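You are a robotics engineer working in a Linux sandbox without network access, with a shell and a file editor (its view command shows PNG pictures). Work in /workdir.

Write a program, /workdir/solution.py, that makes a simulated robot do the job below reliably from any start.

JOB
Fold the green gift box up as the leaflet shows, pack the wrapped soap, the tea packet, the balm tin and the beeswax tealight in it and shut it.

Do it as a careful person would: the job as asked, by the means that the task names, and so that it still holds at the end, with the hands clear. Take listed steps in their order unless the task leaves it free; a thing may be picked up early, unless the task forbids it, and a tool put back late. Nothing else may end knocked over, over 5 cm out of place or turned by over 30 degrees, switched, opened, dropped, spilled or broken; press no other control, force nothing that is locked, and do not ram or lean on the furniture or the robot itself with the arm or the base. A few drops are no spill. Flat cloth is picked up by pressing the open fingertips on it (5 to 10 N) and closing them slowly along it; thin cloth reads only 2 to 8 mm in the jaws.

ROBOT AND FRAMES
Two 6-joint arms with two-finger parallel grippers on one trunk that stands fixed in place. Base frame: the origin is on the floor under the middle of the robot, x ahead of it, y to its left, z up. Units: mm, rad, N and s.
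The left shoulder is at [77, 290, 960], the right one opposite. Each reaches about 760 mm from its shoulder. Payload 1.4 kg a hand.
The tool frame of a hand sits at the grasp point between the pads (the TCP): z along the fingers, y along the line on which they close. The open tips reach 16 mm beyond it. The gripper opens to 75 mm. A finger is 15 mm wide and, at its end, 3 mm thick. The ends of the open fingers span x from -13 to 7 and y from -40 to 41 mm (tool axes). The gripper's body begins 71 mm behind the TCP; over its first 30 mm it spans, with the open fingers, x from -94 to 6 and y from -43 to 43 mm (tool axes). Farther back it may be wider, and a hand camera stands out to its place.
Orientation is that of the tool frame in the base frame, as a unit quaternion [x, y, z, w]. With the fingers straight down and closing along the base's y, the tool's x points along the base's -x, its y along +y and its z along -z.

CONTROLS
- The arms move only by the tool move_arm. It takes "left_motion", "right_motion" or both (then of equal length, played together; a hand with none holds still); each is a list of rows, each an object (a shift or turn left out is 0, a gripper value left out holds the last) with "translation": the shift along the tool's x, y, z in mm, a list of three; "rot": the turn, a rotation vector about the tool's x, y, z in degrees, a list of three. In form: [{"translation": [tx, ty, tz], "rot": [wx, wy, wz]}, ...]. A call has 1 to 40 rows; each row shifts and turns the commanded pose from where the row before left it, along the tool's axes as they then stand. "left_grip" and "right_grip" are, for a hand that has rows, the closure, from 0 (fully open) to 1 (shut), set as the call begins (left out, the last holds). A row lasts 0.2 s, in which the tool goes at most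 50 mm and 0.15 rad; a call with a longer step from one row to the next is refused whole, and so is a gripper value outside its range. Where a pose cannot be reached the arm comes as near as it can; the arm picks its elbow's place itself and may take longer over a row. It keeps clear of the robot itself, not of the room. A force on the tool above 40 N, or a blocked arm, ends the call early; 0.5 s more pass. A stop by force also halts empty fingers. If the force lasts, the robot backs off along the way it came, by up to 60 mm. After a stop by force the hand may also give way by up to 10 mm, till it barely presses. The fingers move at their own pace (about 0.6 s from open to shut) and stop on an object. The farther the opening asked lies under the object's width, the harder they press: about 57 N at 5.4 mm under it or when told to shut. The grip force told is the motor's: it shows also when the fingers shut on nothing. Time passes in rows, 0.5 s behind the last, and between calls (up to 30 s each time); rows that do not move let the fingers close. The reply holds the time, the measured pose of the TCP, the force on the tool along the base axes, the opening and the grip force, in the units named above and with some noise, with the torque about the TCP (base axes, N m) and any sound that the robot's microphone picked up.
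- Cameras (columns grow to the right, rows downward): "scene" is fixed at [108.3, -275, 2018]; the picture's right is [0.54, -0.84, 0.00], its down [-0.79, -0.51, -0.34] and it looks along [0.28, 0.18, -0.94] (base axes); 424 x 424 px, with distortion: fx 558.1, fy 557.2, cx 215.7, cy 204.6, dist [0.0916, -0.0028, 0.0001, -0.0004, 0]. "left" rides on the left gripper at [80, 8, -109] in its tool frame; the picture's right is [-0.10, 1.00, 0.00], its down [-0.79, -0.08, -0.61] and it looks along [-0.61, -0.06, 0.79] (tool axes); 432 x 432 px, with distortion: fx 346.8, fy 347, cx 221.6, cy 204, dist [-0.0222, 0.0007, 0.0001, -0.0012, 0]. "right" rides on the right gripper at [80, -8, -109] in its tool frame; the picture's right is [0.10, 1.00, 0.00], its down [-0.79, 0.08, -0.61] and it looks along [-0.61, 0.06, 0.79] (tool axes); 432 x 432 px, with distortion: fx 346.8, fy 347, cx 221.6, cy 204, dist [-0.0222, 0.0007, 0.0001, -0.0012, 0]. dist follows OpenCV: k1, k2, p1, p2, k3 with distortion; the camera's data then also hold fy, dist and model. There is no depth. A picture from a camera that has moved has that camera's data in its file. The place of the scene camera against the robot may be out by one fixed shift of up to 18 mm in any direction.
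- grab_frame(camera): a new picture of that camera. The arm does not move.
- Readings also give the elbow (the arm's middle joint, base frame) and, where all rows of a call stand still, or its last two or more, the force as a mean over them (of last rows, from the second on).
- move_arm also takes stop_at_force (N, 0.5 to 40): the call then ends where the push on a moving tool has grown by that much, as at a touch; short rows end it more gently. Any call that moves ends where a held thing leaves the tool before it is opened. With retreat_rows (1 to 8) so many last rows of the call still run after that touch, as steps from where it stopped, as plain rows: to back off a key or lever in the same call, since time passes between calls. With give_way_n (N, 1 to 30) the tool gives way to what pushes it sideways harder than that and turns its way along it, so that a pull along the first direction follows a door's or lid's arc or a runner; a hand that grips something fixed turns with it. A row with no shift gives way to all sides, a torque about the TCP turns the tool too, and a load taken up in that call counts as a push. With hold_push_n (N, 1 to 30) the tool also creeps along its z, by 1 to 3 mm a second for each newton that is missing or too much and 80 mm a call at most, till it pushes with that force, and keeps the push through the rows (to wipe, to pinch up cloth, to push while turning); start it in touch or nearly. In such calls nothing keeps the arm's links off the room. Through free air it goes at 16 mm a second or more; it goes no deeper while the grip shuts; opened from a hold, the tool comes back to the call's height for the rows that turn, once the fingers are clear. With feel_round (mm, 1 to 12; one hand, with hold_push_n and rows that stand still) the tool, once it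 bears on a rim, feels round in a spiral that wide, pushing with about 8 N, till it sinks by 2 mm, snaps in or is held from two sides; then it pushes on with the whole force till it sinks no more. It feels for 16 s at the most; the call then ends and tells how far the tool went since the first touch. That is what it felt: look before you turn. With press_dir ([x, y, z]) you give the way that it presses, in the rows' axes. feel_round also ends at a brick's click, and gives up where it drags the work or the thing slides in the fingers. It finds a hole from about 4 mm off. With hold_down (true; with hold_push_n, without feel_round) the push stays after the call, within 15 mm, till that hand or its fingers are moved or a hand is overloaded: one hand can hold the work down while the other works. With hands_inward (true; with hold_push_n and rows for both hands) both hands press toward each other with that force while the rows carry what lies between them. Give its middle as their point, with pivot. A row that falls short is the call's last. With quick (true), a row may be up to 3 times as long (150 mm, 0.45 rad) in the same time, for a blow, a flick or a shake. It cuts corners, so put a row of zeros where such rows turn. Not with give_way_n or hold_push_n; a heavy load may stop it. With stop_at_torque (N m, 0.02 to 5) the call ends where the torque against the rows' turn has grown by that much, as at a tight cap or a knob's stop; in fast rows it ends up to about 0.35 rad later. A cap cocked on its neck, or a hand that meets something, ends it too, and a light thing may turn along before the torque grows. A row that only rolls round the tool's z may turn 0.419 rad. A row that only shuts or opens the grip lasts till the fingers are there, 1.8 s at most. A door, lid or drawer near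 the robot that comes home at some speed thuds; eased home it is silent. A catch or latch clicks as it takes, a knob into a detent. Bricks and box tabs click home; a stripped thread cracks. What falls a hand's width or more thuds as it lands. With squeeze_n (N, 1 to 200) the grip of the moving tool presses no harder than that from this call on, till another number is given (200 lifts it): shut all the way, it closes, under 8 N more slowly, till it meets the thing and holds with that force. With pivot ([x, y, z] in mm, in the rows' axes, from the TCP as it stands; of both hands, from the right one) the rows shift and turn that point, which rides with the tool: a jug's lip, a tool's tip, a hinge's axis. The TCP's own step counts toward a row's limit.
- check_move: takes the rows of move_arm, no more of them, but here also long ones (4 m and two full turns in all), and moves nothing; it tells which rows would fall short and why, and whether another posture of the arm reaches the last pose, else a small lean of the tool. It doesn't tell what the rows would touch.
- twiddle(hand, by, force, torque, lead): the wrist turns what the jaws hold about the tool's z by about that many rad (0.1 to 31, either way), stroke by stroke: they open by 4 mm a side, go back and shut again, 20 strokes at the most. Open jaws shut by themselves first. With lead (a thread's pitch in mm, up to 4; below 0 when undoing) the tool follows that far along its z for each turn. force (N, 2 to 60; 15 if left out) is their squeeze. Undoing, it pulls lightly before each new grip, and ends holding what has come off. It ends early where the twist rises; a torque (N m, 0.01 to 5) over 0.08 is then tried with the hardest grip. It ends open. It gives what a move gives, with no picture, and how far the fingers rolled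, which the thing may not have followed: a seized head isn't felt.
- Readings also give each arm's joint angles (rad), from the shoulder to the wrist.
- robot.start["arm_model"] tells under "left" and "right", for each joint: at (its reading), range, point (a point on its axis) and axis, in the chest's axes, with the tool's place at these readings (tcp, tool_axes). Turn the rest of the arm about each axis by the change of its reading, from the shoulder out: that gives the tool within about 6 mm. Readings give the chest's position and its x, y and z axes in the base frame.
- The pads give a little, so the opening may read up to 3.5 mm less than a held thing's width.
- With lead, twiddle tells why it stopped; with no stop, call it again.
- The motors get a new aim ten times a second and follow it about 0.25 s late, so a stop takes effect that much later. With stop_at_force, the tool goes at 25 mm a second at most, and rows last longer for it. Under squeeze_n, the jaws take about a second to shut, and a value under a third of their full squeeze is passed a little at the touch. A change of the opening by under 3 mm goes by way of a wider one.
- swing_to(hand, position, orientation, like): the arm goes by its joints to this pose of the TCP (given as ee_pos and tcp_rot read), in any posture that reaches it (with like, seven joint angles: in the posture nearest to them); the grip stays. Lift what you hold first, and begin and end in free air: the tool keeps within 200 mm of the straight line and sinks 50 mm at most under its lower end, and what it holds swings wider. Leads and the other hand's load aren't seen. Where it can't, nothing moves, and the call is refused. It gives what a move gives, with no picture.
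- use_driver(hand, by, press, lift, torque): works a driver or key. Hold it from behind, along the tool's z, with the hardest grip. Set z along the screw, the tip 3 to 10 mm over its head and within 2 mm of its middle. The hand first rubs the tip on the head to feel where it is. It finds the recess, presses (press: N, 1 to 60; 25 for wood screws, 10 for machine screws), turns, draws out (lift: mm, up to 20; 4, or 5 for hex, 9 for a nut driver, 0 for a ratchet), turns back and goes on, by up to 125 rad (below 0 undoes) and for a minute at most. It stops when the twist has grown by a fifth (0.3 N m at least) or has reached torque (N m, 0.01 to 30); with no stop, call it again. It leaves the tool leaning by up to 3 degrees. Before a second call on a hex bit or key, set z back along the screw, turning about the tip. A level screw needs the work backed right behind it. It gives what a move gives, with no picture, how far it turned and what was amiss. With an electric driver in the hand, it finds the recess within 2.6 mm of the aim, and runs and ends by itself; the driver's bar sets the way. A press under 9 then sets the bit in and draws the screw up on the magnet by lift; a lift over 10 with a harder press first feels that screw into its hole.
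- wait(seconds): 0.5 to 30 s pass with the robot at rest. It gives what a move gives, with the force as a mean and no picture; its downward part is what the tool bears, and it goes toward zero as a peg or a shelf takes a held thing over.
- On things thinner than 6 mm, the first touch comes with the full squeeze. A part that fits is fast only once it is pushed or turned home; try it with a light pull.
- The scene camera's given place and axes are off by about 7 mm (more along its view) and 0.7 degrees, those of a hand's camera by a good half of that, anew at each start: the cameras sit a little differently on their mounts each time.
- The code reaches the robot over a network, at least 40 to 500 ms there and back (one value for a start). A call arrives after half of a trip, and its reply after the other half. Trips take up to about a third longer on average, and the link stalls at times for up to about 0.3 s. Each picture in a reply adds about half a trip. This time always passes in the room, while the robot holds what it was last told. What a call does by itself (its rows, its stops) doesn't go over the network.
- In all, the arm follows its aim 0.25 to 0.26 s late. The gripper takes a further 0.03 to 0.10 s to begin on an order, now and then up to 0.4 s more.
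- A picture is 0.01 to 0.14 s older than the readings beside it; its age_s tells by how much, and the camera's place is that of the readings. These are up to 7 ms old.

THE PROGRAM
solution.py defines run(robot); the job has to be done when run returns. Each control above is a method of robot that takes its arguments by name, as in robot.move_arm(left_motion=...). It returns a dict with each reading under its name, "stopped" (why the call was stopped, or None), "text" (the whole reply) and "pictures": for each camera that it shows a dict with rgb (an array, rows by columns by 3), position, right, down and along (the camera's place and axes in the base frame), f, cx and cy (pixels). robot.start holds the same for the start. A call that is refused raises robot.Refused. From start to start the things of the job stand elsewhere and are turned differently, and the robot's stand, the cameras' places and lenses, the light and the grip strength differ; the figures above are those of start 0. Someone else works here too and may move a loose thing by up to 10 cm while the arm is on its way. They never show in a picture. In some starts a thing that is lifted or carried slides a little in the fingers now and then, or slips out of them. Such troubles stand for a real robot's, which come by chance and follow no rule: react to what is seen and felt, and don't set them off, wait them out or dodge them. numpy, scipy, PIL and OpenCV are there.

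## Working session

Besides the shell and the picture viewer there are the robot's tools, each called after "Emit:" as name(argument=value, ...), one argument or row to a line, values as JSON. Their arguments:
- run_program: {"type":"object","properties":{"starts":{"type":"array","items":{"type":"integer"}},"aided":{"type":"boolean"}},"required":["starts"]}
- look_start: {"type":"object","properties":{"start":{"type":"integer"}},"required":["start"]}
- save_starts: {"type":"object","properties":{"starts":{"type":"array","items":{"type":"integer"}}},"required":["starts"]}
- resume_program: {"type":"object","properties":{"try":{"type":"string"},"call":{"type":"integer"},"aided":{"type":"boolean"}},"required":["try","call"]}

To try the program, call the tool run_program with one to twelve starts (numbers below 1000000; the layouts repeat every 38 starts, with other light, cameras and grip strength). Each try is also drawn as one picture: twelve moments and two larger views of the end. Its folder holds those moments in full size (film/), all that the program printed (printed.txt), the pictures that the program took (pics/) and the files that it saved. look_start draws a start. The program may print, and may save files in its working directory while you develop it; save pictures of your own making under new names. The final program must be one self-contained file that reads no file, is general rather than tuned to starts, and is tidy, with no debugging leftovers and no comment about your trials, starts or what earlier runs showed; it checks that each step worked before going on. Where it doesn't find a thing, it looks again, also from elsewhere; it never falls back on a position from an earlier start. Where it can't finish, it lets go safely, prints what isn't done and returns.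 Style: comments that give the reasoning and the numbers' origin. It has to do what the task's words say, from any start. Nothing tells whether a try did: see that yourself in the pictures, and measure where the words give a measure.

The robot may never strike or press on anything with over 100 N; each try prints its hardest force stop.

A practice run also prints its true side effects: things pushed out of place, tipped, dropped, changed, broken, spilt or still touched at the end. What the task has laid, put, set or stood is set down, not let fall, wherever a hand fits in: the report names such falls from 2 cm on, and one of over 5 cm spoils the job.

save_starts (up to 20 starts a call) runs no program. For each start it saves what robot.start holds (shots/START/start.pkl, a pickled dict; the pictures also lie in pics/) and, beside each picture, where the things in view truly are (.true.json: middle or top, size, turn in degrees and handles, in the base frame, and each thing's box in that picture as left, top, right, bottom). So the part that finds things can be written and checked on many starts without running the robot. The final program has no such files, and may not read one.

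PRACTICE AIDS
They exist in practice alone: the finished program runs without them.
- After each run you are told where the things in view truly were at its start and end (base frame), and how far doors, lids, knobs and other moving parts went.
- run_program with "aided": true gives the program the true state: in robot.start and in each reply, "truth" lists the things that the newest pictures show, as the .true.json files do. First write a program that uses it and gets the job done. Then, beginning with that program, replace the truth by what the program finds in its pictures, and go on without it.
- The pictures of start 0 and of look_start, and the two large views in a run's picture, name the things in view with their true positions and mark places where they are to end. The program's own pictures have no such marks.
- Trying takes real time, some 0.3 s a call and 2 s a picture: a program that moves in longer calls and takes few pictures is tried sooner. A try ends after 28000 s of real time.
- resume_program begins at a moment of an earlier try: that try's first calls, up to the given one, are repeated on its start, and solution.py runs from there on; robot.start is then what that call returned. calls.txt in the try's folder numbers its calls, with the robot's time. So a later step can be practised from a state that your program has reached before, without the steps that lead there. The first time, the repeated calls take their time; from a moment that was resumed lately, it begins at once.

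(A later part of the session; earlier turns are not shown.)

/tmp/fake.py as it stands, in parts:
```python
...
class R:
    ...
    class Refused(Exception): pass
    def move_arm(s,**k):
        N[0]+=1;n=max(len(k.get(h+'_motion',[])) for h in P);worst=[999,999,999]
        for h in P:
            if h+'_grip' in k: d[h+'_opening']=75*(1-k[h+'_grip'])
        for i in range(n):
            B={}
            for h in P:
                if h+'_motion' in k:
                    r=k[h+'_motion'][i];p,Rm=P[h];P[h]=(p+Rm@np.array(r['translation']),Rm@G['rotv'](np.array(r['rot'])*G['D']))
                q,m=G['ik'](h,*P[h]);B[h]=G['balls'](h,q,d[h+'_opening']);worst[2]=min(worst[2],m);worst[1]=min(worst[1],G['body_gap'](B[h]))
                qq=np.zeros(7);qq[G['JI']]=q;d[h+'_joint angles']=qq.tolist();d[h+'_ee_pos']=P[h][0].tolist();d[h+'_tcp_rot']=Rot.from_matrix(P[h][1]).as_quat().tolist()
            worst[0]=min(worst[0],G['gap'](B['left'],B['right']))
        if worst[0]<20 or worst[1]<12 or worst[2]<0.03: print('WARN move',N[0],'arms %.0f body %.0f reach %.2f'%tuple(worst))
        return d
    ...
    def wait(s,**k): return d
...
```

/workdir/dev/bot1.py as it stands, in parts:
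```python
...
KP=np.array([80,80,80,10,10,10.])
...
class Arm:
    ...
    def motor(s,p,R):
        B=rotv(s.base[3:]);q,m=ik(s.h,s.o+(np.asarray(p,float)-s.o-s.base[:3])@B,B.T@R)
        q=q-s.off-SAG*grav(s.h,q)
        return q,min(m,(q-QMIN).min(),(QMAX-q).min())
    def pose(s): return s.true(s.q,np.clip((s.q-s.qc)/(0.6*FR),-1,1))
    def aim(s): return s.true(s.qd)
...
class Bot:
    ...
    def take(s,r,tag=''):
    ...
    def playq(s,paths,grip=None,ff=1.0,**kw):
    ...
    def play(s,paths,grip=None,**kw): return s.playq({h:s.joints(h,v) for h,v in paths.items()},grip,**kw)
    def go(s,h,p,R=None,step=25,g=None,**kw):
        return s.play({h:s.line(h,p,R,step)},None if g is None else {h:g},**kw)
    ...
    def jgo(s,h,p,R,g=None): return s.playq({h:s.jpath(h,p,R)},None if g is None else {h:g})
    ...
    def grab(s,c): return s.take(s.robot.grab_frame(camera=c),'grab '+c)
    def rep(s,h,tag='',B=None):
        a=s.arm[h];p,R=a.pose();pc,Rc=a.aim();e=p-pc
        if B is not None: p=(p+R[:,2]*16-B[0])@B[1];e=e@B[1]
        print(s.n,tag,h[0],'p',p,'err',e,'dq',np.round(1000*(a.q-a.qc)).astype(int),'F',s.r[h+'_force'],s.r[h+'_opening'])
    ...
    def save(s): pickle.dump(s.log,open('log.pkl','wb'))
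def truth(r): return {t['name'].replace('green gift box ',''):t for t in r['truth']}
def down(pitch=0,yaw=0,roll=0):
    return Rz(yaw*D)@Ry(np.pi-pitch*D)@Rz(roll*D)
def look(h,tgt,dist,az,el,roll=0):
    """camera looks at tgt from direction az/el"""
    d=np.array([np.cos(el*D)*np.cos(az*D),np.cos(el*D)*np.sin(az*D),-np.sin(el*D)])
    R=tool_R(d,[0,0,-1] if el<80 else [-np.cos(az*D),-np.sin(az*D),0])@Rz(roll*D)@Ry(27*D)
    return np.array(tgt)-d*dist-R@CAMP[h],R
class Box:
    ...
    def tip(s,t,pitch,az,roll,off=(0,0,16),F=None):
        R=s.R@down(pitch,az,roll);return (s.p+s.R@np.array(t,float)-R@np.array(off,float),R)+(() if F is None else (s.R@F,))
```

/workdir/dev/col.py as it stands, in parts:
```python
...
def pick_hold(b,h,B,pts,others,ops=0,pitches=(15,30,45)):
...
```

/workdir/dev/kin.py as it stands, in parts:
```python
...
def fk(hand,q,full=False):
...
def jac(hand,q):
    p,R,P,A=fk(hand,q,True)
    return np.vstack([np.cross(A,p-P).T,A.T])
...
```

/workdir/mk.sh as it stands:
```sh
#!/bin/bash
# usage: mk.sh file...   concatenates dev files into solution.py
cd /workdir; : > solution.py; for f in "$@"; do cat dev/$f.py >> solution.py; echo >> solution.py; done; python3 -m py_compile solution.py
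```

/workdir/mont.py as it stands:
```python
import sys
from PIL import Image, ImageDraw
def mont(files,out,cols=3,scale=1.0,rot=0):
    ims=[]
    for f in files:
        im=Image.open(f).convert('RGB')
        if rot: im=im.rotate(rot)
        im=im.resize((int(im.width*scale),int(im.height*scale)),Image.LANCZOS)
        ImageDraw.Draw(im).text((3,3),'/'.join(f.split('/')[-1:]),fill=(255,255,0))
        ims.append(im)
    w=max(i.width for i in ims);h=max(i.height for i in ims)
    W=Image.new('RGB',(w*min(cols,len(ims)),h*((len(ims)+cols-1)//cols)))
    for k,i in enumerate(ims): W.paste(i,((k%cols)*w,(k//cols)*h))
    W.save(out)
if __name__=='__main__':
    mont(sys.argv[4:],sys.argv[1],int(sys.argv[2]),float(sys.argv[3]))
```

Emit:
run_program(
  starts=[30],
  aided=true,
)

```text
start 30: the program ran to its end; ended at 120 s after 49 calls; force stops 0; side effects: sampler is still touched; picture: runs/018_start30/film.png
truly, at the start (base frame, mm): green gift box middle [461.0, -73.0, 731.0], turned -14.0 degrees; wrapped soap middle [544.0, 277.0, 739.0], turned -166.0 degrees; green gift box inside top [461.0, -71.0, 733.0], turned -14.0 degrees; tea packet middle [379.0, 274.0, 739.0], turned -30.0 degrees; balm tin middle [352.0, 152.0, 739.0], turned 116.0 degrees; beeswax tealight middle [454.0, 390.0, 738.0], turned 155.0 degrees; green gift box left side middle [353.0, -46.0, 731.0], turned to 0.0 degrees (shut 90.0, open 0.0); green gift box left front ear middle [330.0, -138.0, 731.0], turned to -0.0 degrees (shut 90.0, open 0.0); green gift box left back ear middle [376.0, 45.0, 731.0], turned to 0.0 degrees (shut 90.0, open 0.0); green gift box front wall middle [438.0, -164.0, 731.0], turned to -0.0 degrees (shut 90.0, open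 0.0); green gift box wall top middle [431.0, -191.0, 731.0], turned to -0.0 degrees (shut 90.0, open 0.0); green gift box left lid wing middle [409.0, 131.0, 731.0], turned to 0.0 degrees (shut 90.0, open 0.0); green gift box inner wall middle [424.0, -217.0, 731.0], turned to -0.0 degrees (shut 90.0, open 0.0); green gift box back wall middle [484.0, 18.0, 731.0], turned to -0.0 degrees (shut 90.0, open 0.0); green gift box lid flap middle [527.0, 185.0, 731.0], turned to 0.0 degrees (shut 90.0, open 0.0); green gift box lid middle [506.0, 104.0, 731.0], turned to -0.0 degrees (shut 90.0, open 0.0)
truly, at the end (base frame, mm): green gift box middle [435.0, -73.0, 731.0], turned -10.0 degrees; wrapped soap middle [544.0, 277.0, 739.0], turned -166.0 degrees; green gift box inside top [436.0, -71.0, 733.0], turned -10.0 degrees; tea packet middle [379.0, 274.0, 739.0], turned -30.0 degrees; balm tin middle [325.0, 156.0, 739.0], turned 116.0 degrees; beeswax tealight middle [454.0, 390.0, 738.0], turned 155.0 degrees; green gift box back wall middle [451.0, 20.0, 731.0], turned to 0.1 degrees (shut 90.0, open 0.0); green gift box left side middle [326.0, -54.0, 732.0], turned to 1.2 degrees (shut 90.0, open 0.0); green gift box left front ear middle [310.0, -148.0, 732.0], turned to -0.0 degrees (shut 90.0, open 0.0); green gift box right back ear middle [560.0, 1.0, 732.0], turned to 1.1 degrees (shut 90.0, open 0.0); green gift box right side middle [545.0, -91.0, 732.0], turned to 0.1 degrees (shut 90.0, open 0.0); green gift box lid middle [466.0, 107.0, 732.0], turned to -0.0 degrees (shut 90.0, open 0.0); green gift box left back ear middle [341.0, 38.0, 733.0], turned to 1.1 degrees (shut 90.0, open 0.0); green gift box right lid wing middle [565.0, 93.0, 732.0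], turned to 0.1 degrees (shut 90.0, open 0.0); green gift box front wall middle [420.0, -165.0, 732.0], turned to 0.0 degrees (shut 90.0, open 0.0); green gift box left lid wing middle [367.0, 127.0, 732.0], turned to 0.0 degrees (shut 90.0, open 0.0)
truly, parts that move: green gift box left side turns from 90 (shut) to 0 (open) degrees: 0 at the start, 0 to 10.4 on the way, 1.2 at the end; green gift box left front ear turns from 90 (shut) to 0 (open) degrees: -0 at the start, -0 to -0 on the way, -0 at the end; green gift box left back ear turns from 90 (shut) to 0 (open) degrees: 0 at the start, 0 to 2.4 on the way, 1.1 at the end; green gift box front wall turns from 90 (shut) to 0 (open) degrees: -0 at the start, -0 to 0.1 on the way, 0 at the end; green gift box wall top turns from 90 (shut) to 0 (open) degrees: -0 at the start, -0 to -0 on the way, -0 at the end; green gift box left lid wing turns from 90 (shut) to 0 (open) degrees: 0 at the start, 0 to 0 on the way, 0 at the end; green gift box inner wall turns from 90 (shut) to 0 (open) degrees: -0 at the start, -0 to -0 on the way, -0 at the end; green gift box back wall turns from 90 (shut) to 0 (open) degrees: -0 at the start, -0 to 3.3 on the way, 0.1 at the end
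 -43 -40  -1] F [8.0, -1.1, 4.5] 0.1
11 drag [-90.8 -96.9 119.6] [  4  18 -12   9 -16  13] [0.2] [423.0, -72.0, 731.0] -15.0 0
17 low [-150.   -51.7  -24.5] [  9 -18  -6  21 -16  20] [0.2] [423.0, -72.0, 731.0] -15.0 0
19 in [-135.1  -43.5  -22.8] [ 12 -24  23   7   2  19] [0.0] [423.0, -72.0, 731.0] -15.0 0
20 -14 [-130.   -47.2  -19.6] [ 16  35  25  -3 -27  24] [3.6] [428.0, -72.0, 731.0] -13.0 0
21 -8 [-128.3  -49.3  -14.6] [ 14  38  26   0 -26  23] [7.8] [429.0, -73.0, 732.0] -12.0 1
22 -2 [-126.4  -50.1   -8.7] [ 13  37  27   2 -28  21] [8.5] [430.0, -73.0, 734.0] -12.0 2
23 4 [-126.   -51.6   -3.4] [ 16  37  31   2 -27  24] [9.2] [431.0, -73.0, 734.0] -11.0 2
24 10 [-124.3  -52.     2.4] [ 14  39  29   8 -29  25] [10.4] [431.0, -74.0, 735.0] -11.0 3
26 40 [-107.7  -42.4   23.2] [  2  23  21 -11 -22  13] [0.4] [433.0, -73.0, 731.0] -10.0 0
27 rel [-129.3  -50.2   -4.5] [ -9 -23  -8  23 -26 -23] [0.4] [433.0, -73.0, 731.0] -10.0 0
28 wait [-129.1  -48.6   -5.5] [ -7 -21  -6  11 -23 -16] [0.4] [433.0, -73.0, 731.0] -10.0 0
30 60 [-99.2 -41.4  28.5] [  5  26  19 -11 -16  16] [1.1] [434.0, -73.0, 731.0] -10.0 0
31 rel [-130.3  -50.8   -5.5] [ -5 -20  -6  21 -23 -23] [1.1] [434.0, -73.0, 731.0] -10.0 0
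32 wait [-129.5  -48.3   -6.3] [ -4 -18  -5   7 -19 -16] [1.1] [434.0, -73.0, 731.0] -10.0 0
34 90 [-83.3 -42.5  31.4] [  6 -24  22 -11  -6  19] [1.3] [434.0, -73.0, 731.0] -10.0 0
35 rel [-128.8  -51.6   -5.2] [ -9 -21  -5  20 -21 -27] [1.3] [434.0, -73.0, 731.0] -10.0 0
36 wait [-128.5  -49.5   -6. ] [ -7 -20  -3   7 -18 -16] [1.3] [434.0, -73.0, 731.0] -10.0 0
38 110 [-73.4 -44.3  29.6] [  7 -22  21   1   3  15] [1.2] [435.0, -73.0, 731.0] -10.0 0
39 held [-71.9 -43.4  30.1] [  5 -21  17   1   3  11] [1.2] [435.0, -73.0, 731.0] -10.0 0
40 rel [-130.4  -51.    -4.5] [ -4 -20 -10  30 -19 -20] [1.2] [435.0, -73.0, 731.0] -10.0 0
41 wait [-129.6  -48.8   -5.1] [ -4 -20  -8  16 -18 -15] [1.2] [435.0, -73.0, 731.0] -10.0 0
43 130 [-64.6 -44.5  24.7] [  9 -22  19  19  15  20] [1.2] [435.0, -73.0, 731.0] -10.0 0
44 rel [-128.5  -49.7   -4.7] [ -7 -20 -10  21 -18 -18] [1.2] [435.0, -73.0, 731.0] -10.0 0
45 wait [-128.9  -48.3   -5.8] [ -5 -18  -8  11 -18 -13] [1.2] [435.0, -73.0, 731.0] -10.0 0
47 150 [-59.6 -45.5  15.2] [  7 -23  23  10  17  18] [1.3] [435.0, -73.0, 731.0] -10.0 0
48 rel [-129.8  -50.3   -4.5] [ -5 -23  -6  21 -21 -23] [1.3] [435.0, -73.0, 731.0] -10.0 0
49 wait [-129.7  -49.2   -5.3] [ -4 -21  -5  13 -18 -15] [1.2] [435.0, -73.0, 731.0] -10.0 0
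```

```bash
cd /workdir; cat > dev/e11.py <<'E'
def run(robot):
    b=Bot(robot,30);T=truth(b.r)['green gift box'];B=Box(T['centre'],T['yaw']);h='right'
    def r(t,pic=False):
        if pic: b.grab('right')
        a=b.arm['right'];p,R=a.pose();T=truth(b.last);x=T.get('green gift box',{});z=R[:,2]@B.R
        print(b.n,t,(p+R@[0,0,16]-B.p)@B.R,round(90-np.arctan2(z[0],-z[2])/D),np.round(1000*(a.q-a.qc)).astype(int),b.r['right_opening'],[T.get(k,{}).get('now') for k in('left side',)],x.get('centre'),x.get('yaw'),x.get('tilt'))
    b.jgo('left',*look('left',[400,-60,730],400,-70,40))
    H=lambda z,F=None:B.tip([0,0,z],0,14,0,F=F)
    b.jgo(h,*H(60),g=0);b.go(h,*H(12));b.go(h,*H(4),step=3);b.play({h:[H(3,[0,0,-f]) for f in(2,4,6)]});b.grab('left')
    L=[]
    for j in range(11):
        B.p[0]-=5;L.append(H(3,[-1.5,0,-6]))
    b.play({h:L});r('drag');p,R=b.arm[h].pose();b.play({h:[(p,R)]*2+[(p+[0,0,20],R),(p+[0,0,50],R)]});b.grab('left')
    T=truth(b.last)['green gift box'];B=Box(T['centre'],T['yaw']);print(T['centre'])
    W=lambda x,z,pit=33,off=(0,0,16),F=None:B.tip([x,-10,z],pit,0,-90,off,F)
    lo=(0,25,16)
    b.jgo(h,*W(-142,40,off=lo),g=1/3);b.go(h,*W(-140,-22,off=lo),step=10);r('low')
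    b.go(h,*W(-123,-18,off=lo),step=5);r('in',1);b.grab('left')
    b.go(h,*W(-121,10,off=lo),step=5);r('up');b.grab('left')
    b.play({h:[b.arm[h].aim()]*4},{h:1});r('shut');b.grab('left')
    p,R=b.arm[h].pose();x0=((p+R@[0,0,16]-B.p)@B.R)[0]+25*np.cos(57*D)
    def A(th,f=4,r=25):
        return W(x0-r*np.cos(th*D),1.5+r*np.sin(th*D),90-th,F=[0,0,-f])
    b.play({h:[A(57,f) for f in(0,2,4)]});r('press');t0=57
    for th in (57,75,90,105,120,130):
        if b.arm[h].motor(*A(th)[:2])[1]<0.1: break
        b.play({h:[A(t) for t in np.linspace(t0,th,2+int(abs(th-t0)/5))]+[A(th)]});r(th);b.grab('left')
        if th==90: b.take(robot.wait(seconds=5));r('held')
        b.play({h:[A(th,0)]*4},{h:0});r('rel');b.take(robot.wait(seconds=8));r('wait')
        T=truth(b.last);t0=max(57,T['left side']['now'])
        b.play({h:[A(t,0) for t in np.linspace(th,t0,2+int(abs(th-t0)/5))]});b.play({h:[A(t0,0)]*4},{h:1})
    b.save()
E
./mk.sh kin cam cal0 col bot1 e11; python3 /tmp/fake.py 30 | grep -E 'REACH|WARN|hold|Error|^[0-9]+ 1[0-9]'
```

```text
WARN move 8 arms 1 body 82 reach 0.64
WARN move 9 arms 17 body 65 reach 0.84
WARN move 11 arms 10 body 95 reach 0.84
WARN move 12 arms 10 body 105 reach 0.84
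WARN move 13 arms 17 body 99 reach 0.84
WARN move 15 arms 17 body 104 reach 0.84
WARN move 16 arms 17 body 104 reach 0.84
WARN move 17 arms 17 body 104 reach 0.84
WARN move 18 arms 13 body 99 reach 0.84
WARN move 20 arms 11 body 89 reach 0.84
WARN move 22 arms 13 body 85 reach 0.71
WARN move 24 arms 11 body 89 reach 0.69
WARN move 26 arms 13 body 85 reach 0.40
39 105 [-72.2 -12.3   9.6] 106 [0 0 0 0 0 0] 0 [0.0] [461.0, -73.0, 731.0] -14.0 0
WARN move 28 arms 11 body 89 reach 0.36
```

```bash
cd /workdir; sed -i "s/look('left',\[400,-60,730\],400,-70,40)/look('left',[400,-30,730],450,-88,40)/; s/(57,75,90,105,120,130)/(57,75,90,105,114,120,130)/" dev/e11.py; ./mk.sh kin cam cal0 col bot1 e11; python3 /tmp/fake.py 30 | grep -E 'REACH|WARN|hold|Error|^[0-9]+ 1[0-9]'
```

```text
39 105 [-72.2 -12.3   9.6] 106 [0 0 0 0 0 0] 0 [0.0] [461.0, -73.0, 731.0] -14.0 0
45 114 [-66.  -11.5   6.3] 114 [0 0 0 0 0 0] 0 [0.0] [461.0, -73.0, 731.0] -14.0 0
```

Emit:
run_program(
  starts=[30],
  aided=true,
)

```text
start 30: the program ran to its end; ended at 140 s after 56 calls; force stops 0; side effects: none; picture: runs/019_start30/film.png
truly, at the start (base frame, mm): green gift box middle [461.0, -73.0, 731.0], turned -14.0 degrees; wrapped soap middle [544.0, 277.0, 739.0], turned -166.0 degrees; green gift box inside top [461.0, -71.0, 733.0], turned -14.0 degrees; tea packet middle [379.0, 274.0, 739.0], turned -30.0 degrees; balm tin middle [352.0, 152.0, 739.0], turned 116.0 degrees; beeswax tealight middle [454.0, 390.0, 738.0], turned 155.0 degrees; green gift box left side middle [353.0, -46.0, 731.0], turned to 0.0 degrees (shut 90.0, open 0.0); green gift box left front ear middle [330.0, -138.0, 731.0], turned to -0.0 degrees (shut 90.0, open 0.0); green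 gift box left back ear middle [376.0, 45.0, 731.0], turned to 0.0 degrees (shut 90.0, open 0.0); green gift box front wall middle [438.0, -164.0, 731.0], turned to -0.0 degrees (shut 90.0, open 0.0); green gift box wall top middle [431.0, -191.0, 731.0], turned to -0.0 degrees (shut 90.0, open 0.0); green gift box left lid wing middle [409.0, 131.0, 731.0], turned to 0.0 degrees (shut 90.0, open 0.0); green gift box inner wall middle [424.0, -217.0, 731.0], turned to -0.0 degrees (shut 90.0, open 0.0); green gift box back wall middle [484.0, 18.0, 731.0], turned to -0.0 degrees (shut 90.0, open 0.0); green gift box lid flap middle [527.0, 185.0, 731.0], turned to 0.0 degrees (shut 90.0, open 0.0); green gift box lid middle [506.0, 104.0, 731.0], turned to -0.0 degrees (shut 90.0, open 0.0)
truly, at the end (base frame, mm): green gift box middle [434.0, -77.0, 732.0], turned -18.0 degrees; wrapped soap middle [544.0, 277.0, 739.0], turned -166.0 degrees; green gift box inside top [435.0, -76.0, 733.0], turned -18.0 degrees; tea packet middle [379.0, 274.0, 739.0], turned -30.0 degrees; balm tin middle [347.0, 154.0, 739.0], turned 116.0 degrees; beeswax tealight middle [454.0, 390.0, 738.0], turned 155.0 degrees; green gift box left side middle [328.0, -43.0, 732.0], turned to 0.4 degrees (shut 90.0, open 0.0); green gift box left front ear middle [299.0, -134.0, 732.0], turned to 0.0 degrees (shut 90.0, open 0.0); green gift box left back ear middle [357.0, 45.0, 732.0], turned to 0.0 degrees (shut 90.0, open 0.0); green gift box front wall middle [405.0, -167.0, 732.0], turned to 0.1 degrees (shut 90.0, open 0.0); green gift box back wall middle [463.0, 12.0, 732.0], turned to -0.0 degrees (shut 90.0, open 0.0); green gift box wall top middle [397.0, -193.0, 732.0],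 turned to -0.0 degrees (shut 90.0, open 0.0); green gift box inner wall middle [388.0, -219.0, 732.0], turned to -0.0 degrees (shut 90.0, open 0.0); green gift box left lid wing middle [395.0, 130.0, 732.0], turned to 0.1 degrees (shut 90.0, open 0.0); green gift box lid middle [490.0, 96.0, 732.0], turned to -0.0 degrees (shut 90.0, open 0.0); green gift box right side middle [540.0, -112.0, 732.0], turned to 0.1 degrees (shut 90.0, open 0.0)
truly, parts that move: green gift box left side turns from 90 (shut) to 0 (open) degrees: 0 at the start, 0 to 0.4 on the way, 0.4 at the end; green gift box left front ear turns from 90 (shut) to 0 (open) degrees: -0 at the start, -0 to -0 on the way, 0 at the end; green gift box left back ear turns from 90 (shut) to 0 (open) degrees: 0 at the start, 0 to 0 on the way, 0 at the end; green gift box front wall turns from 90 (shut) to 0 (open) degrees: -0 at the start, -0 to 0.1 on the way, 0.1 at the end; green gift box wall top turns from 90 (shut) to 0 (open) degrees: -0 at the start, -0 to -0 on the way, -0 at the end; green gift box left lid wing turns from 90 (shut) to 0 (open) degrees: 0 at the start, 0 to 0.1 on the way, 0.1 at the end; green gift box inner wall turns from 90 (shut) to 0 (open) degrees: -0 at the start, -0 to -0 on the way, -0 at the end; green gift box back wall turns from 90 (shut) to 0 (open) degrees: -0 at the start, -0 to -0 on the way, -0 at the end
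7 drag [6.4 3.7 3.1] 88 [-13 -12 -34 -15  28 -25] 74.9 [0.1] [423.0, -73.0, 731.0] -19.0 0
[423.0, -73.0, 731.0]
11 low [-122.1  -15.8  -10.1] 57 [  6 -21  -3  28 -19  17] 50.1 [0.1] [423.0, -73.0, 731.0] -19.0 0
13 in [-104.8  -13.    -8.6] 58 [10 31 20 19  8 18] 50.2 [0.1] [423.0, -73.0, 731.0] -19.0 0
15 up [-103.3  -10.2   20.6] 58 [ 8 26 16 -9 -4 19] 50.0 [0.4] [433.0, -76.0, 732.0] -18.0 0
17 shut [-102.6  -11.    21.8] 58 [ 6 24 14 -2 -4 16] 0.0 [0.4] [433.0, -76.0, 732.0] -18.0 0
19 press [-108.8   -8.7   20.6] 59 [ -5 -22  -8   4  18 -16] 0.0 [0.4] [433.0, -76.0, 732.0] -18.0 0
20 57 [-109.5   -8.5   20.1] 59 [ -5 -22  -8   4  13 -16] 0.0 [0.4] [433.0, -76.0, 732.0] -18.0 0
22 rel [-108.9   -8.9   20.1] 59 [ -5  -5   0  -3 -21  -7] 74.6 [0.4] [433.0, -76.0, 732.0] -18.0 0
23 wait [-108.9   -8.9   20.1] 59 [ -5  -5   0  -3 -21  -7] 74.6 [0.4] [433.0, -76.0, 732.0] -18.0 0
26 75 [-98.2 -16.2  18.1] 77 [  1 -22  12  -1  16  19] 0.3 [0.4] [433.0, -76.0, 732.0] -18.0 0
28 rel [-98.7 -15.5  18.7] 77 [  1  -5  15  -2 -10  13] 74.9 [0.4] [433.0, -76.0, 732.0] -18.0 0
29 wait [-98.3 -14.4  19.3] 77 [  1  -5  12  -2 -10  13] 74.9 [0.4] [433.0, -76.0, 732.0] -18.0 0
32 90 [-89.5 -12.4  19.4] 90 [  4 -24  16 -11  17  18] 0.0 [0.4] [433.0, -76.0, 732.0] -18.0 0
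34 held [-89.3 -12.5  19.3] 91 [  2 -22  13  -8  10  14] 0.0 [0.4] [433.0, -76.0, 732.0] -18.0 0
35 rel [-91.3 -13.9  21.1] 91 [ 4 -6 17 -9  6 14] 75.0 [0.4] [433.0, -76.0, 732.0] -18.0 0
36 wait [-90.  -14.4  20.9] 91 [ 2 -4 14 -7  6 13] 75.0 [0.4] [433.0, -76.0, 732.0] -18.0 0
39 105 [-77.3 -11.9  16.6] 104 [  1 -24  20 -14  17  18] 0.2 [0.4] [433.0, -76.0, 732.0] -18.0 0
41 rel [-82.6 -15.5  20.4] 106 [ 1 -7 19 -9 12 12] 75.3 [0.4] [433.0, -76.0, 732.0] -18.0 0
42 wait [-81.9 -14.2  21. ] 106 [ 1 -7 15 -9 11 11] 75.3 [0.4] [433.0, -76.0, 732.0] -18.0 0
45 114 [-73.   -9.1  13.8] 113 [  5 -30  26 -21  18  19] 0.2 [0.4] [433.0, -76.0, 732.0] -18.0 0
47 rel [-79.6 -13.4  20.6] 115 [  3 -12  22 -13  10   8] 74.5 [0.4] [434.0, -76.0, 731.0] -18.0 0
48 wait [-79.  -12.6  20.9] 115 [  3 -12  19 -13  10   7] 74.5 [0.4] [434.0, -76.0, 731.0] -18.0 0
51 120 [-68.2  -9.1  10.5] 118 [  4 -27  24 -20  17  19] 0.0 [0.4] [434.0, -76.0, 731.0] -18.0 0
53 rel [-84.5 -11.   23.8] 123 [  5 -10  14   9 -22   6] 74.7 [0.4] [434.0, -77.0, 731.0] -18.0 0
54 wait [-84.5 -11.   24.8] 123 [  5 -12  14  11 -22   6] 74.8 [0.4] [434.0, -77.0, 731.0] -18.0 0
```

```bash
cd /workdir; ls runs/019_start30/pics/*.png | head -12; python3 mont.py /tmp/a.png 4 0.9 $(ls runs/019_start30/pics/*.png | sed -n '5,8p')
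```

```text
runs/019_start30/pics/000_left.png
runs/019_start30/pics/000_right.png
runs/019_start30/pics/000_scene.png
runs/019_start30/pics/007_left.png
runs/019_start30/pics/011_left.png
runs/019_start30/pics/016_right.png
runs/019_start30/pics/017_left.png
runs/019_start30/pics/020_left.png
runs/019_start30/pics/022_left.png
runs/019_start30/pics/026_left.png
runs/019_start30/pics/033_left.png
runs/019_start30/pics/042_left.png
```

View /tmp/a.png

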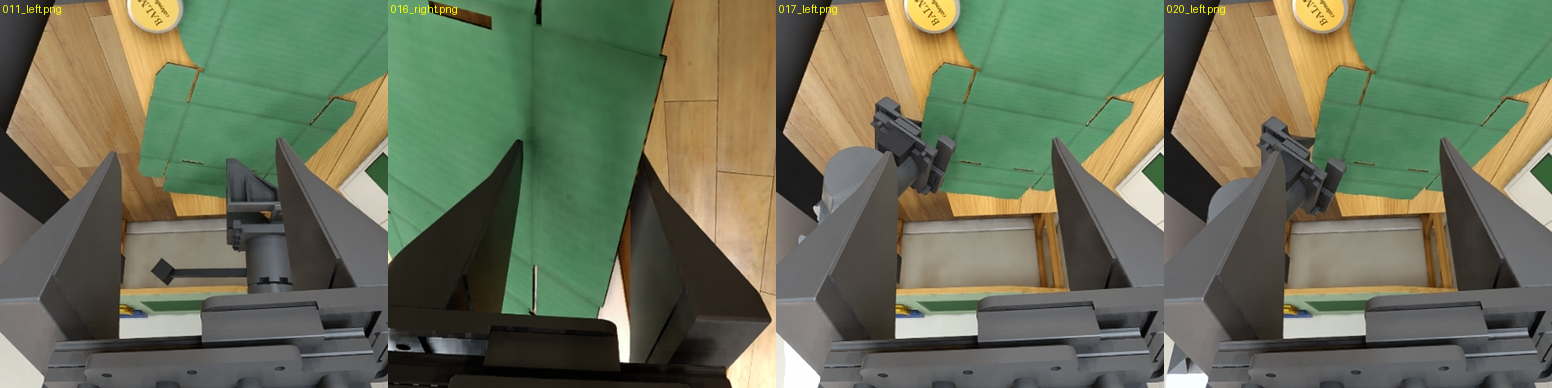

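```bash
cd /workdir; cat > dev/e12.py <<'E'
def force(a,fr):
    J=jac(a.h,a.q);tau=KP*(a.qc-a.q-fr)
    R=fk(a.h,a.q)[1];Jt=J[:3]+np.cross(J[3:].T,R[:,2]*16).T
    w=1/(KP*FR)
    return np.linalg.lstsq(Jt.T/1000*w[:,None],tau*w,rcond=None)[0]
def run(robot):
    b=Bot(robot,30);T=truth(b.r)['green gift box'];B=Box(T['centre'],T['yaw']);h='right';A=b.arm[h];prev=[A.q.copy()]
    def r(t,pic=False,off=(0,0,16)):
        if pic: b.grab('right')
        a=b.arm['right'];p,R=a.pose();T=truth(b.last);x=T.get('green gift box',{});z=R[:,2]@B.R
        F=force(a,FR*np.clip((a.q-prev[0])/.002,-1,1));prev[0]=a.q.copy()
        print(b.n,t,(p+R@off-B.p)@B.R,np.round(1000*(a.q-a.qc)).astype(int),F@B.R,[T.get(k,{}).get('now') for k in('left side',)],x.get('centre'),x.get('yaw'),x.get('tilt'))
    b.jgo('left',[300,300,950],down(10,0))
    H=lambda x,y,z,F=None:B.tip([x,y,z],0,14,0,F=F)
    b.jgo(h,*H(-20,-210,60),g=1);b.go(h,*H(-20,-210,10));b.go(h,*H(-20,-210,0),step=3);b.play({h:[H(-20,-210,0,[0,0,-f]) for f in(3,6,9)]});r('table')
    for k in range(3):
        b.play({h:[H(-20+2.5*(8*k+j),-210-1*(8*k+j),0,[3,0,-9]) for j in range(1,9)]});r('slide')
    p,R=A.pose();b.play({h:[(p,R)]*2+[(p+[0,0,20],R),(p+[0,0,50],R)]})
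    b.jgo(h,*H(0,30,60),g=0);b.grab(h);b.go(h,*H(0,30,12));b.go(h,*H(0,30,4),step=3);b.play({h:[H(0,30,3,[0,0,-f]) for f in(3,6,9)]});r('card')
    for k in range(12):
        L=[]
        for j in range(4):
            B.p[0]-=3;L.append(H(0,30,3,[-3,0,-9]))
        b.play({h:L});r('drag')
        if truth(b.last)['green gift box']['centre'][0]<418: break
    p,R=b.arm[h].pose();b.play({h:[(p,R)]*2+[(p+[0,0,20],R),(p+[0,0,50],R)]});b.grab(h)
    T=truth(b.last)['green gift box'];B=Box(T['centre'],T['yaw'])
    W=lambda x,z,pit=35,F=None:B.tip([x,-25,z],pit,15,-90,F=F)
    b.jgo(h,*W(-150,60),g=1)
    t,pit,az,roll=pick_hold(b,'left',B,[(x,y) for x in(-20,10) for y in(10,25)],[W(x,z) for x,z in((-130,-10),(-100,25),(-65,20))],pitches=(30,45))
    G=lambda z,F=None:B.tip([*t,z],pit,az,roll,F=F)
    b.jgo('left',*G(60),g=1);b.go('left',*G(15));b.go('left',*G(4),step=3);b.play({'left':[G(3,[0,0,-f]) for f in(4,8,12,16)]});b.rep('left','hold',B)
    b.go(h,*W(-148,-20),step=10);b.go(h,*W(-124,-16),step=5);r('in',1)
    I=np.zeros(6)
    def servo(x,z,tag):
        q=A.motor(*W(x,z))[0];q0=A.qd
        b.playq({h:[np.r_[q0+(q-q0)*k,I] for k in(.33,.67,1)]})
        for it in range(2):
            e=q-A.q
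            if np.linalg.norm(jac(h,q)[:3]@e)<4: break
            I[:]=np.clip(I+e*.9,-.2,.2);b.playq({h:[np.r_[q,I]]*2})
        r(tag)
    for x,z in ((-121,-10),(-118,-4),(-115,2),(-113,8),(-111,14)): servo(x,z,z)
    rr=30
    arc=lambda th:(-86.4-rr*np.cos(th*D)-3*np.sin(th*D),rr*np.sin(th*D)+3*abs(np.cos(th*D)))
    t0=30
    for th in (45,70,90,110,130):
        for t in np.linspace(t0,th,1+int(np.ceil((th-t0)/15)))[1:]: servo(*arc(t),'a%d'%t)
        if th==90: b.take(robot.wait(seconds=5));r('held',1)
        I0=I.copy();ts=np.arange(th-5,max(th-60,10),-5);I[:]=0
        b.playq({h:[np.r_[A.motor(*W(*arc(t)))[0],I0*max(0,1-k/4)] for k,t in enumerate(ts)]});r('rel');t0=ts[-1]
        b.take(robot.wait(seconds=6));r('wait')
    b.save()
E
./mk.sh kin cam cal0 col bot1 e12; sed -i "s/    def move_arm(s,\*\*k):/    def move_arm(s,**k):\n        if len(sys.argv)>2:\n            for t in d['truth']:\n                if t['name']=='green gift box' and N[0]==int(sys.argv[2]): t['centre'][0]-=45/" /tmp/fake.py; python3 /tmp/fake.py 30 17 | grep -E 'REACH|WARN|hold|Error'
```

```text
WARN move 20 arms 202 body -2 reach 0.54
hold (28.5, np.float64(46.29189763952944), (10, 25), 45, np.float64(-89.36860795685047), -45)
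WARN move 21 arms 129 body -2 reach 0.57
WARN move 22 arms 126 body -2 reach 0.72
WARN move 23 arms 126 body -2 reach 0.72
WARN move 24 arms 121 body -2 reach 0.72
WARN move 25 arms 98 body -27 reach 0.69
WARN move 26 arms 77 body -18 reach 0.73
WARN move 27 arms 81 body 4 reach 0.73
WARN move 28 arms 85 body -0 reach 0.72
WARN move 29 arms 84 body 1 reach 0.72
WARN move 30 arms 82 body 6 reach 0.72
WARN move 35 arms 88 body 4 reach 0.70
WARN move 42 arms 87 body 4 reach 0.70
```

```bash
cd /workdir; sed -i 's/pit=35,F=None:B.tip(\[x,-25,z\],pit,15,-90/pit=25,F=None:B.tip([x,-20,z],pit,20,-90/; s/W(-150,60)/W(-145,60)/; s/W(-148,-20)/W(-143,-22)/; s/W(-124,-16)/W(-128,-20)/; s/((-121,-10),(-118,-4),(-115,2)/((-124,-14),(-120,-6),(-116,2)/; s/\[0\]<418/[0]<425/' dev/e12.py; ./mk.sh kin cam cal0 col bot1 e12;  python3 /tmp/fake.py 30 17 | grep -E 'REACH|WARN|hold|Error'
```

```text
WARN move 20 arms 203 body 7 reach 0.54
hold (np.float64(23.75039251699033), np.float64(40.25039251699033), (10, 25), 45, np.float64(-89.36860795685047), -90)
WARN move 21 arms 79 body 7 reach 0.57
WARN move 22 arms 83 body 7 reach 0.73
WARN move 23 arms 96 body 7 reach 0.73
WARN move 24 arms 110 body 7 reach 0.78
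WARN move 25 arms 75 body 1 reach 0.74
WARN move 26 arms 63 body 11 reach 0.78
```

```bash
cd /workdir; sed -i 's/pit=25,F=None/pit=21,F=None/' dev/e12.py; ./mk.sh kin cam cal0 col bot1 e12;  python3 /tmp/fake.py 30 17 | grep -E 'REACH|WARN|hold|Error'
```

```text
WARN move 20 arms 203 body 11 reach 0.54
hold (np.float64(20.858425742927352), np.float64(37.35842574292735), (10, 25), 45, np.float64(-89.36860795685047), -90)
WARN move 21 arms 73 body 11 reach 0.57
WARN move 22 arms 77 body 11 reach 0.73
WARN move 23 arms 91 body 11 reach 0.73
WARN move 24 arms 105 body 11 reach 0.78
WARN move 25 arms 71 body 9 reach 0.78
```

Emit:
run_program(
  starts=[30],
  aided=true,
)

```text
start 30: the program ran to its end; ended at 169 s after 96 calls; force stops 0; side effects: sampler is still touched; sampler left side is still touched; picture: runs/020_start30/film.png
truly, at the start (base frame, mm): green gift box middle [461.0, -73.0, 731.0], turned -14.0 degrees; wrapped soap middle [544.0, 277.0, 739.0], turned -166.0 degrees; green gift box inside top [461.0, -71.0, 733.0], turned -14.0 degrees; tea packet middle [379.0, 274.0, 739.0], turned -30.0 degrees; balm tin middle [352.0, 152.0, 739.0], turned 116.0 degrees; beeswax tealight middle [454.0, 390.0, 738.0], turned 155.0 degrees; green gift box left side middle [353.0, -46.0, 731.0], turned to 0.0 degrees (shut 90.0, open 0.0); green gift box left front ear middle [330.0, -138.0, 731.0], turned to -0.0 degrees (shut 90.0, open 0.0); green gift box left back ear middle [376.0, 45.0, 731.0], turned to 0.0 degrees (shut 90.0, open 0.0); green gift box front wall middle [438.0, -164.0, 731.0], turned to -0.0 degrees (shut 90.0, open 0.0); green gift box wall top middle [431.0, -191.0, 731.0], turned to -0.0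 degrees (shut 90.0, open 0.0); green gift box left lid wing middle [409.0, 131.0, 731.0], turned to 0.0 degrees (shut 90.0, open 0.0); green gift box inner wall middle [424.0, -217.0, 731.0], turned to -0.0 degrees (shut 90.0, open 0.0); green gift box back wall middle [484.0, 18.0, 731.0], turned to -0.0 degrees (shut 90.0, open 0.0); green gift box lid flap middle [527.0, 185.0, 731.0], turned to 0.0 degrees (shut 90.0, open 0.0); green gift box lid middle [506.0, 104.0, 731.0], turned to -0.0 degrees (shut 90.0, open 0.0)
truly, at the end (base frame, mm): green gift box middle [432.0, -78.0, 731.0], turned -14.0 degrees; wrapped soap middle [544.0, 277.0, 739.0], turned -166.0 degrees; green gift box inside top [432.0, -76.0, 733.0], turned -14.0 degrees; tea packet middle [379.0, 274.0, 739.0], turned -30.0 degrees; balm tin middle [335.0, 156.0, 739.0], turned 120.0 degrees; beeswax tealight middle [454.0, 390.0, 738.0], turned 155.0 degrees; green gift box left side middle [337.0, -55.0, 753.0], turned to 61.9 degrees (shut 90.0, open 0.0); green gift box back wall middle [454.0, 13.0, 731.0], turned to 0.1 degrees (shut 90.0, open 0.0); green gift box left front ear middle [314.0, -147.0, 753.0], turned to -0.0 degrees (shut 90.0, open 0.0); green gift box right side middle [540.0, -104.0, 732.0], turned to 0.1 degrees (shut 90.0, open 0.0); green gift box left back ear middle [359.0, 36.0, 753.0], turned to 0.1 degrees (shut 90.0, open 0.0); green gift box right back ear middle [562.0, -13.0, 732.0], turned to 0.1 degrees (shut 90.0, open 0.0); green gift box front wall middle [410.0, -169.0, 731.0], turned to -0.0 degrees (shut 90.0, open 0.0); green gift box lid middle [475.0, 99.0, 732.0], turned to -0.1 degrees (shut 90.0, open 0.0); green gift box wall top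 middle [403.0, -196.0, 732.0], turned to -0.0 degrees (shut 90.0, open 0.0); green gift box right front ear middle [518.0, -196.0, 732.0], turned to -0.0 degrees (shut 90.0, open 0.0)
truly, parts that move: green gift box left side turns from 90 (shut) to 0 (open) degrees: 0 at the start, 0 to 114.2 on the way, 61.9 at the end; green gift box left front ear turns from 90 (shut) to 0 (open) degrees: -0 at the start, -0 to -0 on the way, -0 at the end; green gift box left back ear turns from 90 (shut) to 0 (open) degrees: 0 at the start, 0 to 0.2 on the way, 0.1 at the end; green gift box front wall turns from 90 (shut) to 0 (open) degrees: -0 at the start, -0 to -0 on the way, -0 at the end; green gift box wall top turns from 90 (shut) to 0 (open) degrees: -0 at the start, -0 to -0 on the way, -0 at the end; green gift box left lid wing turns from 90 (shut) to 0 (open) degrees: 0 at the start, 0 to 0.1 on the way, 0.1 at the end; green gift box inner wall turns from 90 (shut) to 0 (open) degrees: -0 at the start, -0 to -0 on the way, -0 at the end; green gift box back wall turns from 90 (shut) to 0 (open) degrees: -0 at the start, -0 to 0.1 on the way, 0.1 at the end
-14.0 0
60 wait [-124.4  -19.8    8.1] [  3 -20 -13  19 -27  -6] [ 0.5 -0.   0.4] [24.6] [432.0, -78.0, 731.0] -14.0 0
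62 a30 [-117.   -20.3   18.8] [ 18  27   2  26 -21  33] [ 3.3  0.8 -3.3] [39.6] [432.0, -78.0, 731.0] -14.0 0
64 a45 [-114.8  -21.1   21.6] [ 18  30  11  25 -29  30] [3.  0.6 0.4] [44.4] [432.0, -78.0, 731.0] -14.0 0
66 a60 [-107.8  -21.    27.1] [ 22  21  20  24 -39  31] [ 4.   0.4 -2.7] [54.8] [432.0, -78.0, 731.0] -14.0 0
68 a75 [-102.3  -20.4   30.5] [ 33  12  17  48 -44  37] [ 6.8  0.8 -7.1] [62.7] [432.0, -78.0, 731.0] -14.0 0
69 a90 [-90.  -20.8  29.6] [ 24 -25  17  34 -37  32] [ 3.5 -0.1 -4. ] [76.3] [432.0, -78.0, 731.0] -14.0 0
71 held [-88.5 -21.   29.7] [ 20 -24  15  34 -37  29] [ 4.   0.2 -3.4] [78.1] [432.0, -78.0, 731.0] -14.0 0
72 rel [-114.6  -20.8   18.2] [ -5 -17 -20  22 -20 -18] [ 0.6  0.1 -0.5] [43.6] [432.0, -78.0, 731.0] -14.0 0
73 wait [-115.5  -20.7   17.4] [ -3 -15 -18  18 -18 -17] [ 0.5 -0.  -0.8] [43.6] [432.0, -78.0, 731.0] -14.0 0
75 a50 [-110.5  -22.    23.9] [11 35 13  9  4 24] [1.  0.6 0.3] [50.8] [432.0, -78.0, 731.0] -14.0 0
78 a65 [-107.1  -22.2   26.7] [ 15  27  24  31 -28  21] [2.8 0.8 0.6] [56.2] [432.0, -78.0, 731.0] -14.0 0
79 a80 [-99.9 -20.7  29.4] [ 18   2  25  26 -23  29] [ 2.4  0.3 -1.3] [65.5] [432.0, -78.0, 731.0] -14.0 0
80 a95 [-91.8 -20.5  30.2] [ 19 -18  19  37 -17  34] [ 3.5  1.2 -3.1] [74.8] [432.0, -78.0, 731.0] -14.0 0
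82 a110 [-84.5 -19.1  27.7] [ 25 -17  22  67 -39  37] [ 4.8  0.3 -1.8] [84.2] [432.0, -78.0, 731.0] -14.0 0
83 rel [-109.  -22.   23.] [ -5  -3 -14  17 -22 -17] [ 1.4 -0.2 -2.8] [51.6] [432.0, -78.0, 731.0] -14.0 0
84 wait [-110.2  -21.5   22.6] [ -3  -3 -12  14 -22 -15] [ 1.1 -0.5  0.2] [51.0] [432.0, -78.0, 731.0] -14.0 0
87 a70 [-104.   -21.8   26.6] [ 13  30  18  18 -26  25] [2.2 0.4 1.2] [59.3] [432.0, -78.0, 731.0] -14.0 0
90 a85 [-93.7 -21.4  29.9] [ 11 -17  22  37 -37  23] [ 2.1  1.4 -0.2] [72.3] [432.0, -78.0, 731.0] -14.0 0
91 a100 [-87.4 -20.3  30. ] [ 18 -16  21  44 -31  31] [ 3.2  0.7 -1.2] [79.4] [432.0, -78.0, 731.0] -14.0 0
93 a115 [-77.3 -19.9  28.4] [ 21 -20  27  65 -29  40] [ 4.   0.6 -1. ] [98.0] [432.0, -78.0, 731.0] -14.0 0
94 a130 [-70.1 -19.6  26. ] [ 22 -22  25  70 -26  38] [ 4.4  0.7 -2. ] [114.2] [432.0, -78.0, 731.0] -14.0 0
95 rel [-100.9  -21.5   26.8] [ -4  30 -20   1 -23 -15] [ 1.   0.4 -0.6] [63.5] [432.0, -78.0, 731.0] -14.0 0
96 wait [-103.4  -21.5   27.1] [  1  28 -16   1 -16  -8] [ 1.2 -0.2 -2. ] [61.9] [432.0, -78.0, 731.0] -14.0 0
```

```bash
cd /workdir; cut -c1-170 runs/020_start30/printed.txt | head -32
```

```text
5 table [ -20.8 -214.4   -1.4] [ -2 -57 -24  52   7   4] [-0.2  0.3 -8. ] [0.0] [461.0, -73.0, 731.0] -14.0 0
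6 slide [ -19.8 -213.5   -1.1] [ 20 -49  36 138 -44  27] [ 4.7 -1.5 -7.9] [0.0] [461.0, -73.0, 731.0] -14.0 0
7 slide [ -15.8 -215.6   -0.9] [ 27 -45  40 182 -79  35] [ 6.4 -2.9 -8.2] [0.0] [461.0, -73.0, 731.0] -14.0 0
8 slide [   1.1 -223.1   -0.4] [ 28 -51  46 190 -77  35] [ 6.4 -1.7 -7.7] [0.0] [461.0, -73.0, 731.0] -14.0 0
14 card [-3.7 34.5  1.4] [  1 -76 -32  41 -32  -8] [  0.3   0.2 -11. ] [0.0] [461.0, -73.0, 731.0] -14.0 0
15 drag [ 6.3 36.4  2.2] [-13 -30 -57 -30  15 -17] [-3.4 -0.4 -7.5] [0.0] [461.0, -73.0, 731.0] -14.0 0
16 drag [ 9.3 36.5  2.8] [-16 -30 -57 -36  20 -15] [-3.8 -0.3 -7.6] [0.0] [452.0, -74.0, 731.0] -14.0 0
17 drag [ 9.4 35.6  2.3] [-17 -30 -52 -38  23 -17] [-3.7 -0.5 -7.5] [0.1] [443.0, -75.0, 731.0] -14.0 0
18 drag [11.  35.1  2.6] [-20 -30 -53 -38  26 -14] [-4.1 -0.1 -7.5] [0.1] [434.0, -75.0, 731.0] -15.0 0
19 drag [11.7 35.1  2.8] [-21 -25 -59 -32  27 -15] [-3.8 -0.4 -8.3] [0.2] [424.0, -75.0, 731.0] -15.0 0
hold (np.float64(18.778972482384617), np.float64(35.27897248238462), (10, 25), 45, np.float64(-87.91630954603414), -90)
26 hold l p [ 5.7 23.3 -0.2] err [-4.  -1.9 -3. ] dq [  -2 -111  -38    4 -188   32] F [-3.6, 2.8, 17.8] 0.0
29 in [-135.7  -19.7  -24.4] [ 19 -15  23   5  -3  25] [  4.4  -0.6 -11. ] [0.0] [424.0, -75.0, 731.0] -15.0 0
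32 -14 [-134.5  -20.1  -18.2] [ 31  44   3  40 -90  49] [6.7 0.1 0.2] [6.8] [424.0, -75.0, 731.0] -15.0 0
35 -6 [-126.   -23.6   -8.5] [  26   47    7   75 -134   48] [6.6 1.3 2.9] [18.1] [429.0, -77.0, 731.0] -14.0 0
38 2 [-118.8  -24.5    2.2] [  32   32   24   94 -122   49] [ 8.   2.  -0.5] [32.2] [431.0, -78.0, 731.0] -14.0 0
41 8 [-111.4  -24.3   10.5] [ 30  22  43  88 -69  45] [ 7.1  2.5 -4.4] [44.2] [431.0, -78.0, 731.0] -14.0 0
44 14 [-107.5  -23.7   15. ] [ 14  36  37  93 -27  34] [4.  3.2 0.6] [51.4] [432.0, -78.0, 731.0] -14.0 0
47 a45 [-104.3  -17.3   25.9] [-3 41 33 38 -5 23] [-0.8  1.8  6. ] [58.3] [432.0, -78.0, 731.0] -14.0 0
48 rel [-123.3  -18.2    9. ] [  6 -22  -8   5 -15  -9] [ 2.2 -1.  -0.8] [30.3] [432.0, -78.0, 731.0] -14.0 0
49 wait [-123.8  -19.6    7.7] [  6 -18  -8   7 -15  -7] [ 1.9  0.4 -1.5] [30.3] [432.0, -78.0, 731.0] -14.0 0
52 a28 [-116.2  -23.8   16.7] [ 8 33 20 22 -4 21] [1.  1.1 1.5] [41.2] [432.0, -78.0, 731.0] -14.0 0
55 a42 [-115.3  -21.6   20.6] [  8  38  24  38 -26  21] [1.6 1.3 3.1] [43.8] [432.0, -78.0, 731.0] -14.0 0
57 a56 [-109.9  -21.6   25.5] [ 14  40  19  56 -31  33] [2.9 1.9 0.2] [52.1] [432.0, -78.0, 731.0] -14.0 0
58 a70 [-104.9  -21.4   29.1] [ 19  34  28  48 -27  32] [ 3.2  1.3 -1.1] [59.1] [432.0, -78.0, 731.0] -14.0 0
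59 rel [-124.6  -19.5    8.8] [  3 -22 -15  24 -29  -6] [ 2.1 -0.1 -2.3] [24.6] [432.0, -78.0, 731.0] -14.0 0
60 wait [-124.4  -19.8    8.1] [  3 -20 -13  19 -27  -6] [ 0.5 -0.   0.4] [24.6] [432.0, -78.0, 731.0] -14.0 0
62 a30 [-117.   -20.3   18.8] [ 18  27   2  26 -21  33] [ 3.3  0.8 -3.3] [39.6] [432.0, -78.0, 731.0] -14.0 0
64 a45 [-114.8  -21.1   21.6] [ 18  30  11  25 -29  30] [3.  0.6 0.4] [44.4] [432.0, -78.0, 731.0] -14.0 0
66 a60 [-107.8  -21.    27.1] [ 22  21  20  24 -39  31] [ 4.   0.4 -2.7] [54.8] [432.0, -78.0, 731.0] -14.0 0
68 a75 [-102.3  -20.4   30.5] [ 33  12  17  48 -44  37] [ 6.8  0.8 -7.1] [62.7] [432.0, -78.0, 731.0] -14.0 0
69 a90 [-90.  -20.8  29.6] [ 24 -25  17  34 -37  32] [ 3.5 -0.1 -4. ] [76.3] [432.0, -78.0, 731.0] -14.0 0
```

```bash
cd /workdir; tail -3 runs/020_start30/calls.txt | cut -c1-200; cat > dev/e13.py <<'E'
def run(robot):
    b=Bot(robot,30);B=Box([432,-78],-14);h='right';A=b.arm[h]
    def r(t):
        p,R=A.pose();T=truth(b.last);x=T.get('green gift box',{})
        print(b.r['t'],t,(p+R[:,2]*16-B.p)@B.R,np.round(1000*(A.q-A.qc)).astype(int),[T.get(k,{}).get('now') for k in('left side',)],x.get('centre'),x.get('yaw'),x.get('tilt'))
    b.grab(h);W=lambda x,z,pit=15,F=None:B.tip([x,-20,z],pit,20,-90,F=F)
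    def arc(th,rr=32,f=0):
        return W(-86.4-rr*np.cos(th*D)-3*np.sin(th*D),rr*np.sin(th*D)+3*abs(np.cos(th*D))+1.5,F=[f*np.sin(th*D),0,f*np.cos(th*D)])
    out=lambda:b.go(h,*W(-150,5),step=10)
    out();r('free');b.take(robot.wait(seconds=10));r('wait')
    for th,hold in ((130,0),(150,0),(172,0),(172,10)):
        t0=truth(b.last)['left side']['now']
        b.go(h,*W(-135,5),step=10)
        b.play({h:[arc(t,f=min(4,k)) for k,t in enumerate(np.arange(max(t0-10,20),th+1,6))]+[arc(th,f=4)]*2});r(th)
        if hold: b.take(robot.wait(seconds=hold));r('held')
        b.play({h:[arc(t,f=max(0,3-k)) for k,t in enumerate(np.arange(th,20,-10))]});out();r('free')
        for s in (5,20): b.take(robot.wait(seconds=s));r('wait')
E
./mk.sh kin cam cal0 col bot1 e13
```

```text
94 158.9 s move_arm
95 161.8 s move_arm
96 168.5 s wait
```

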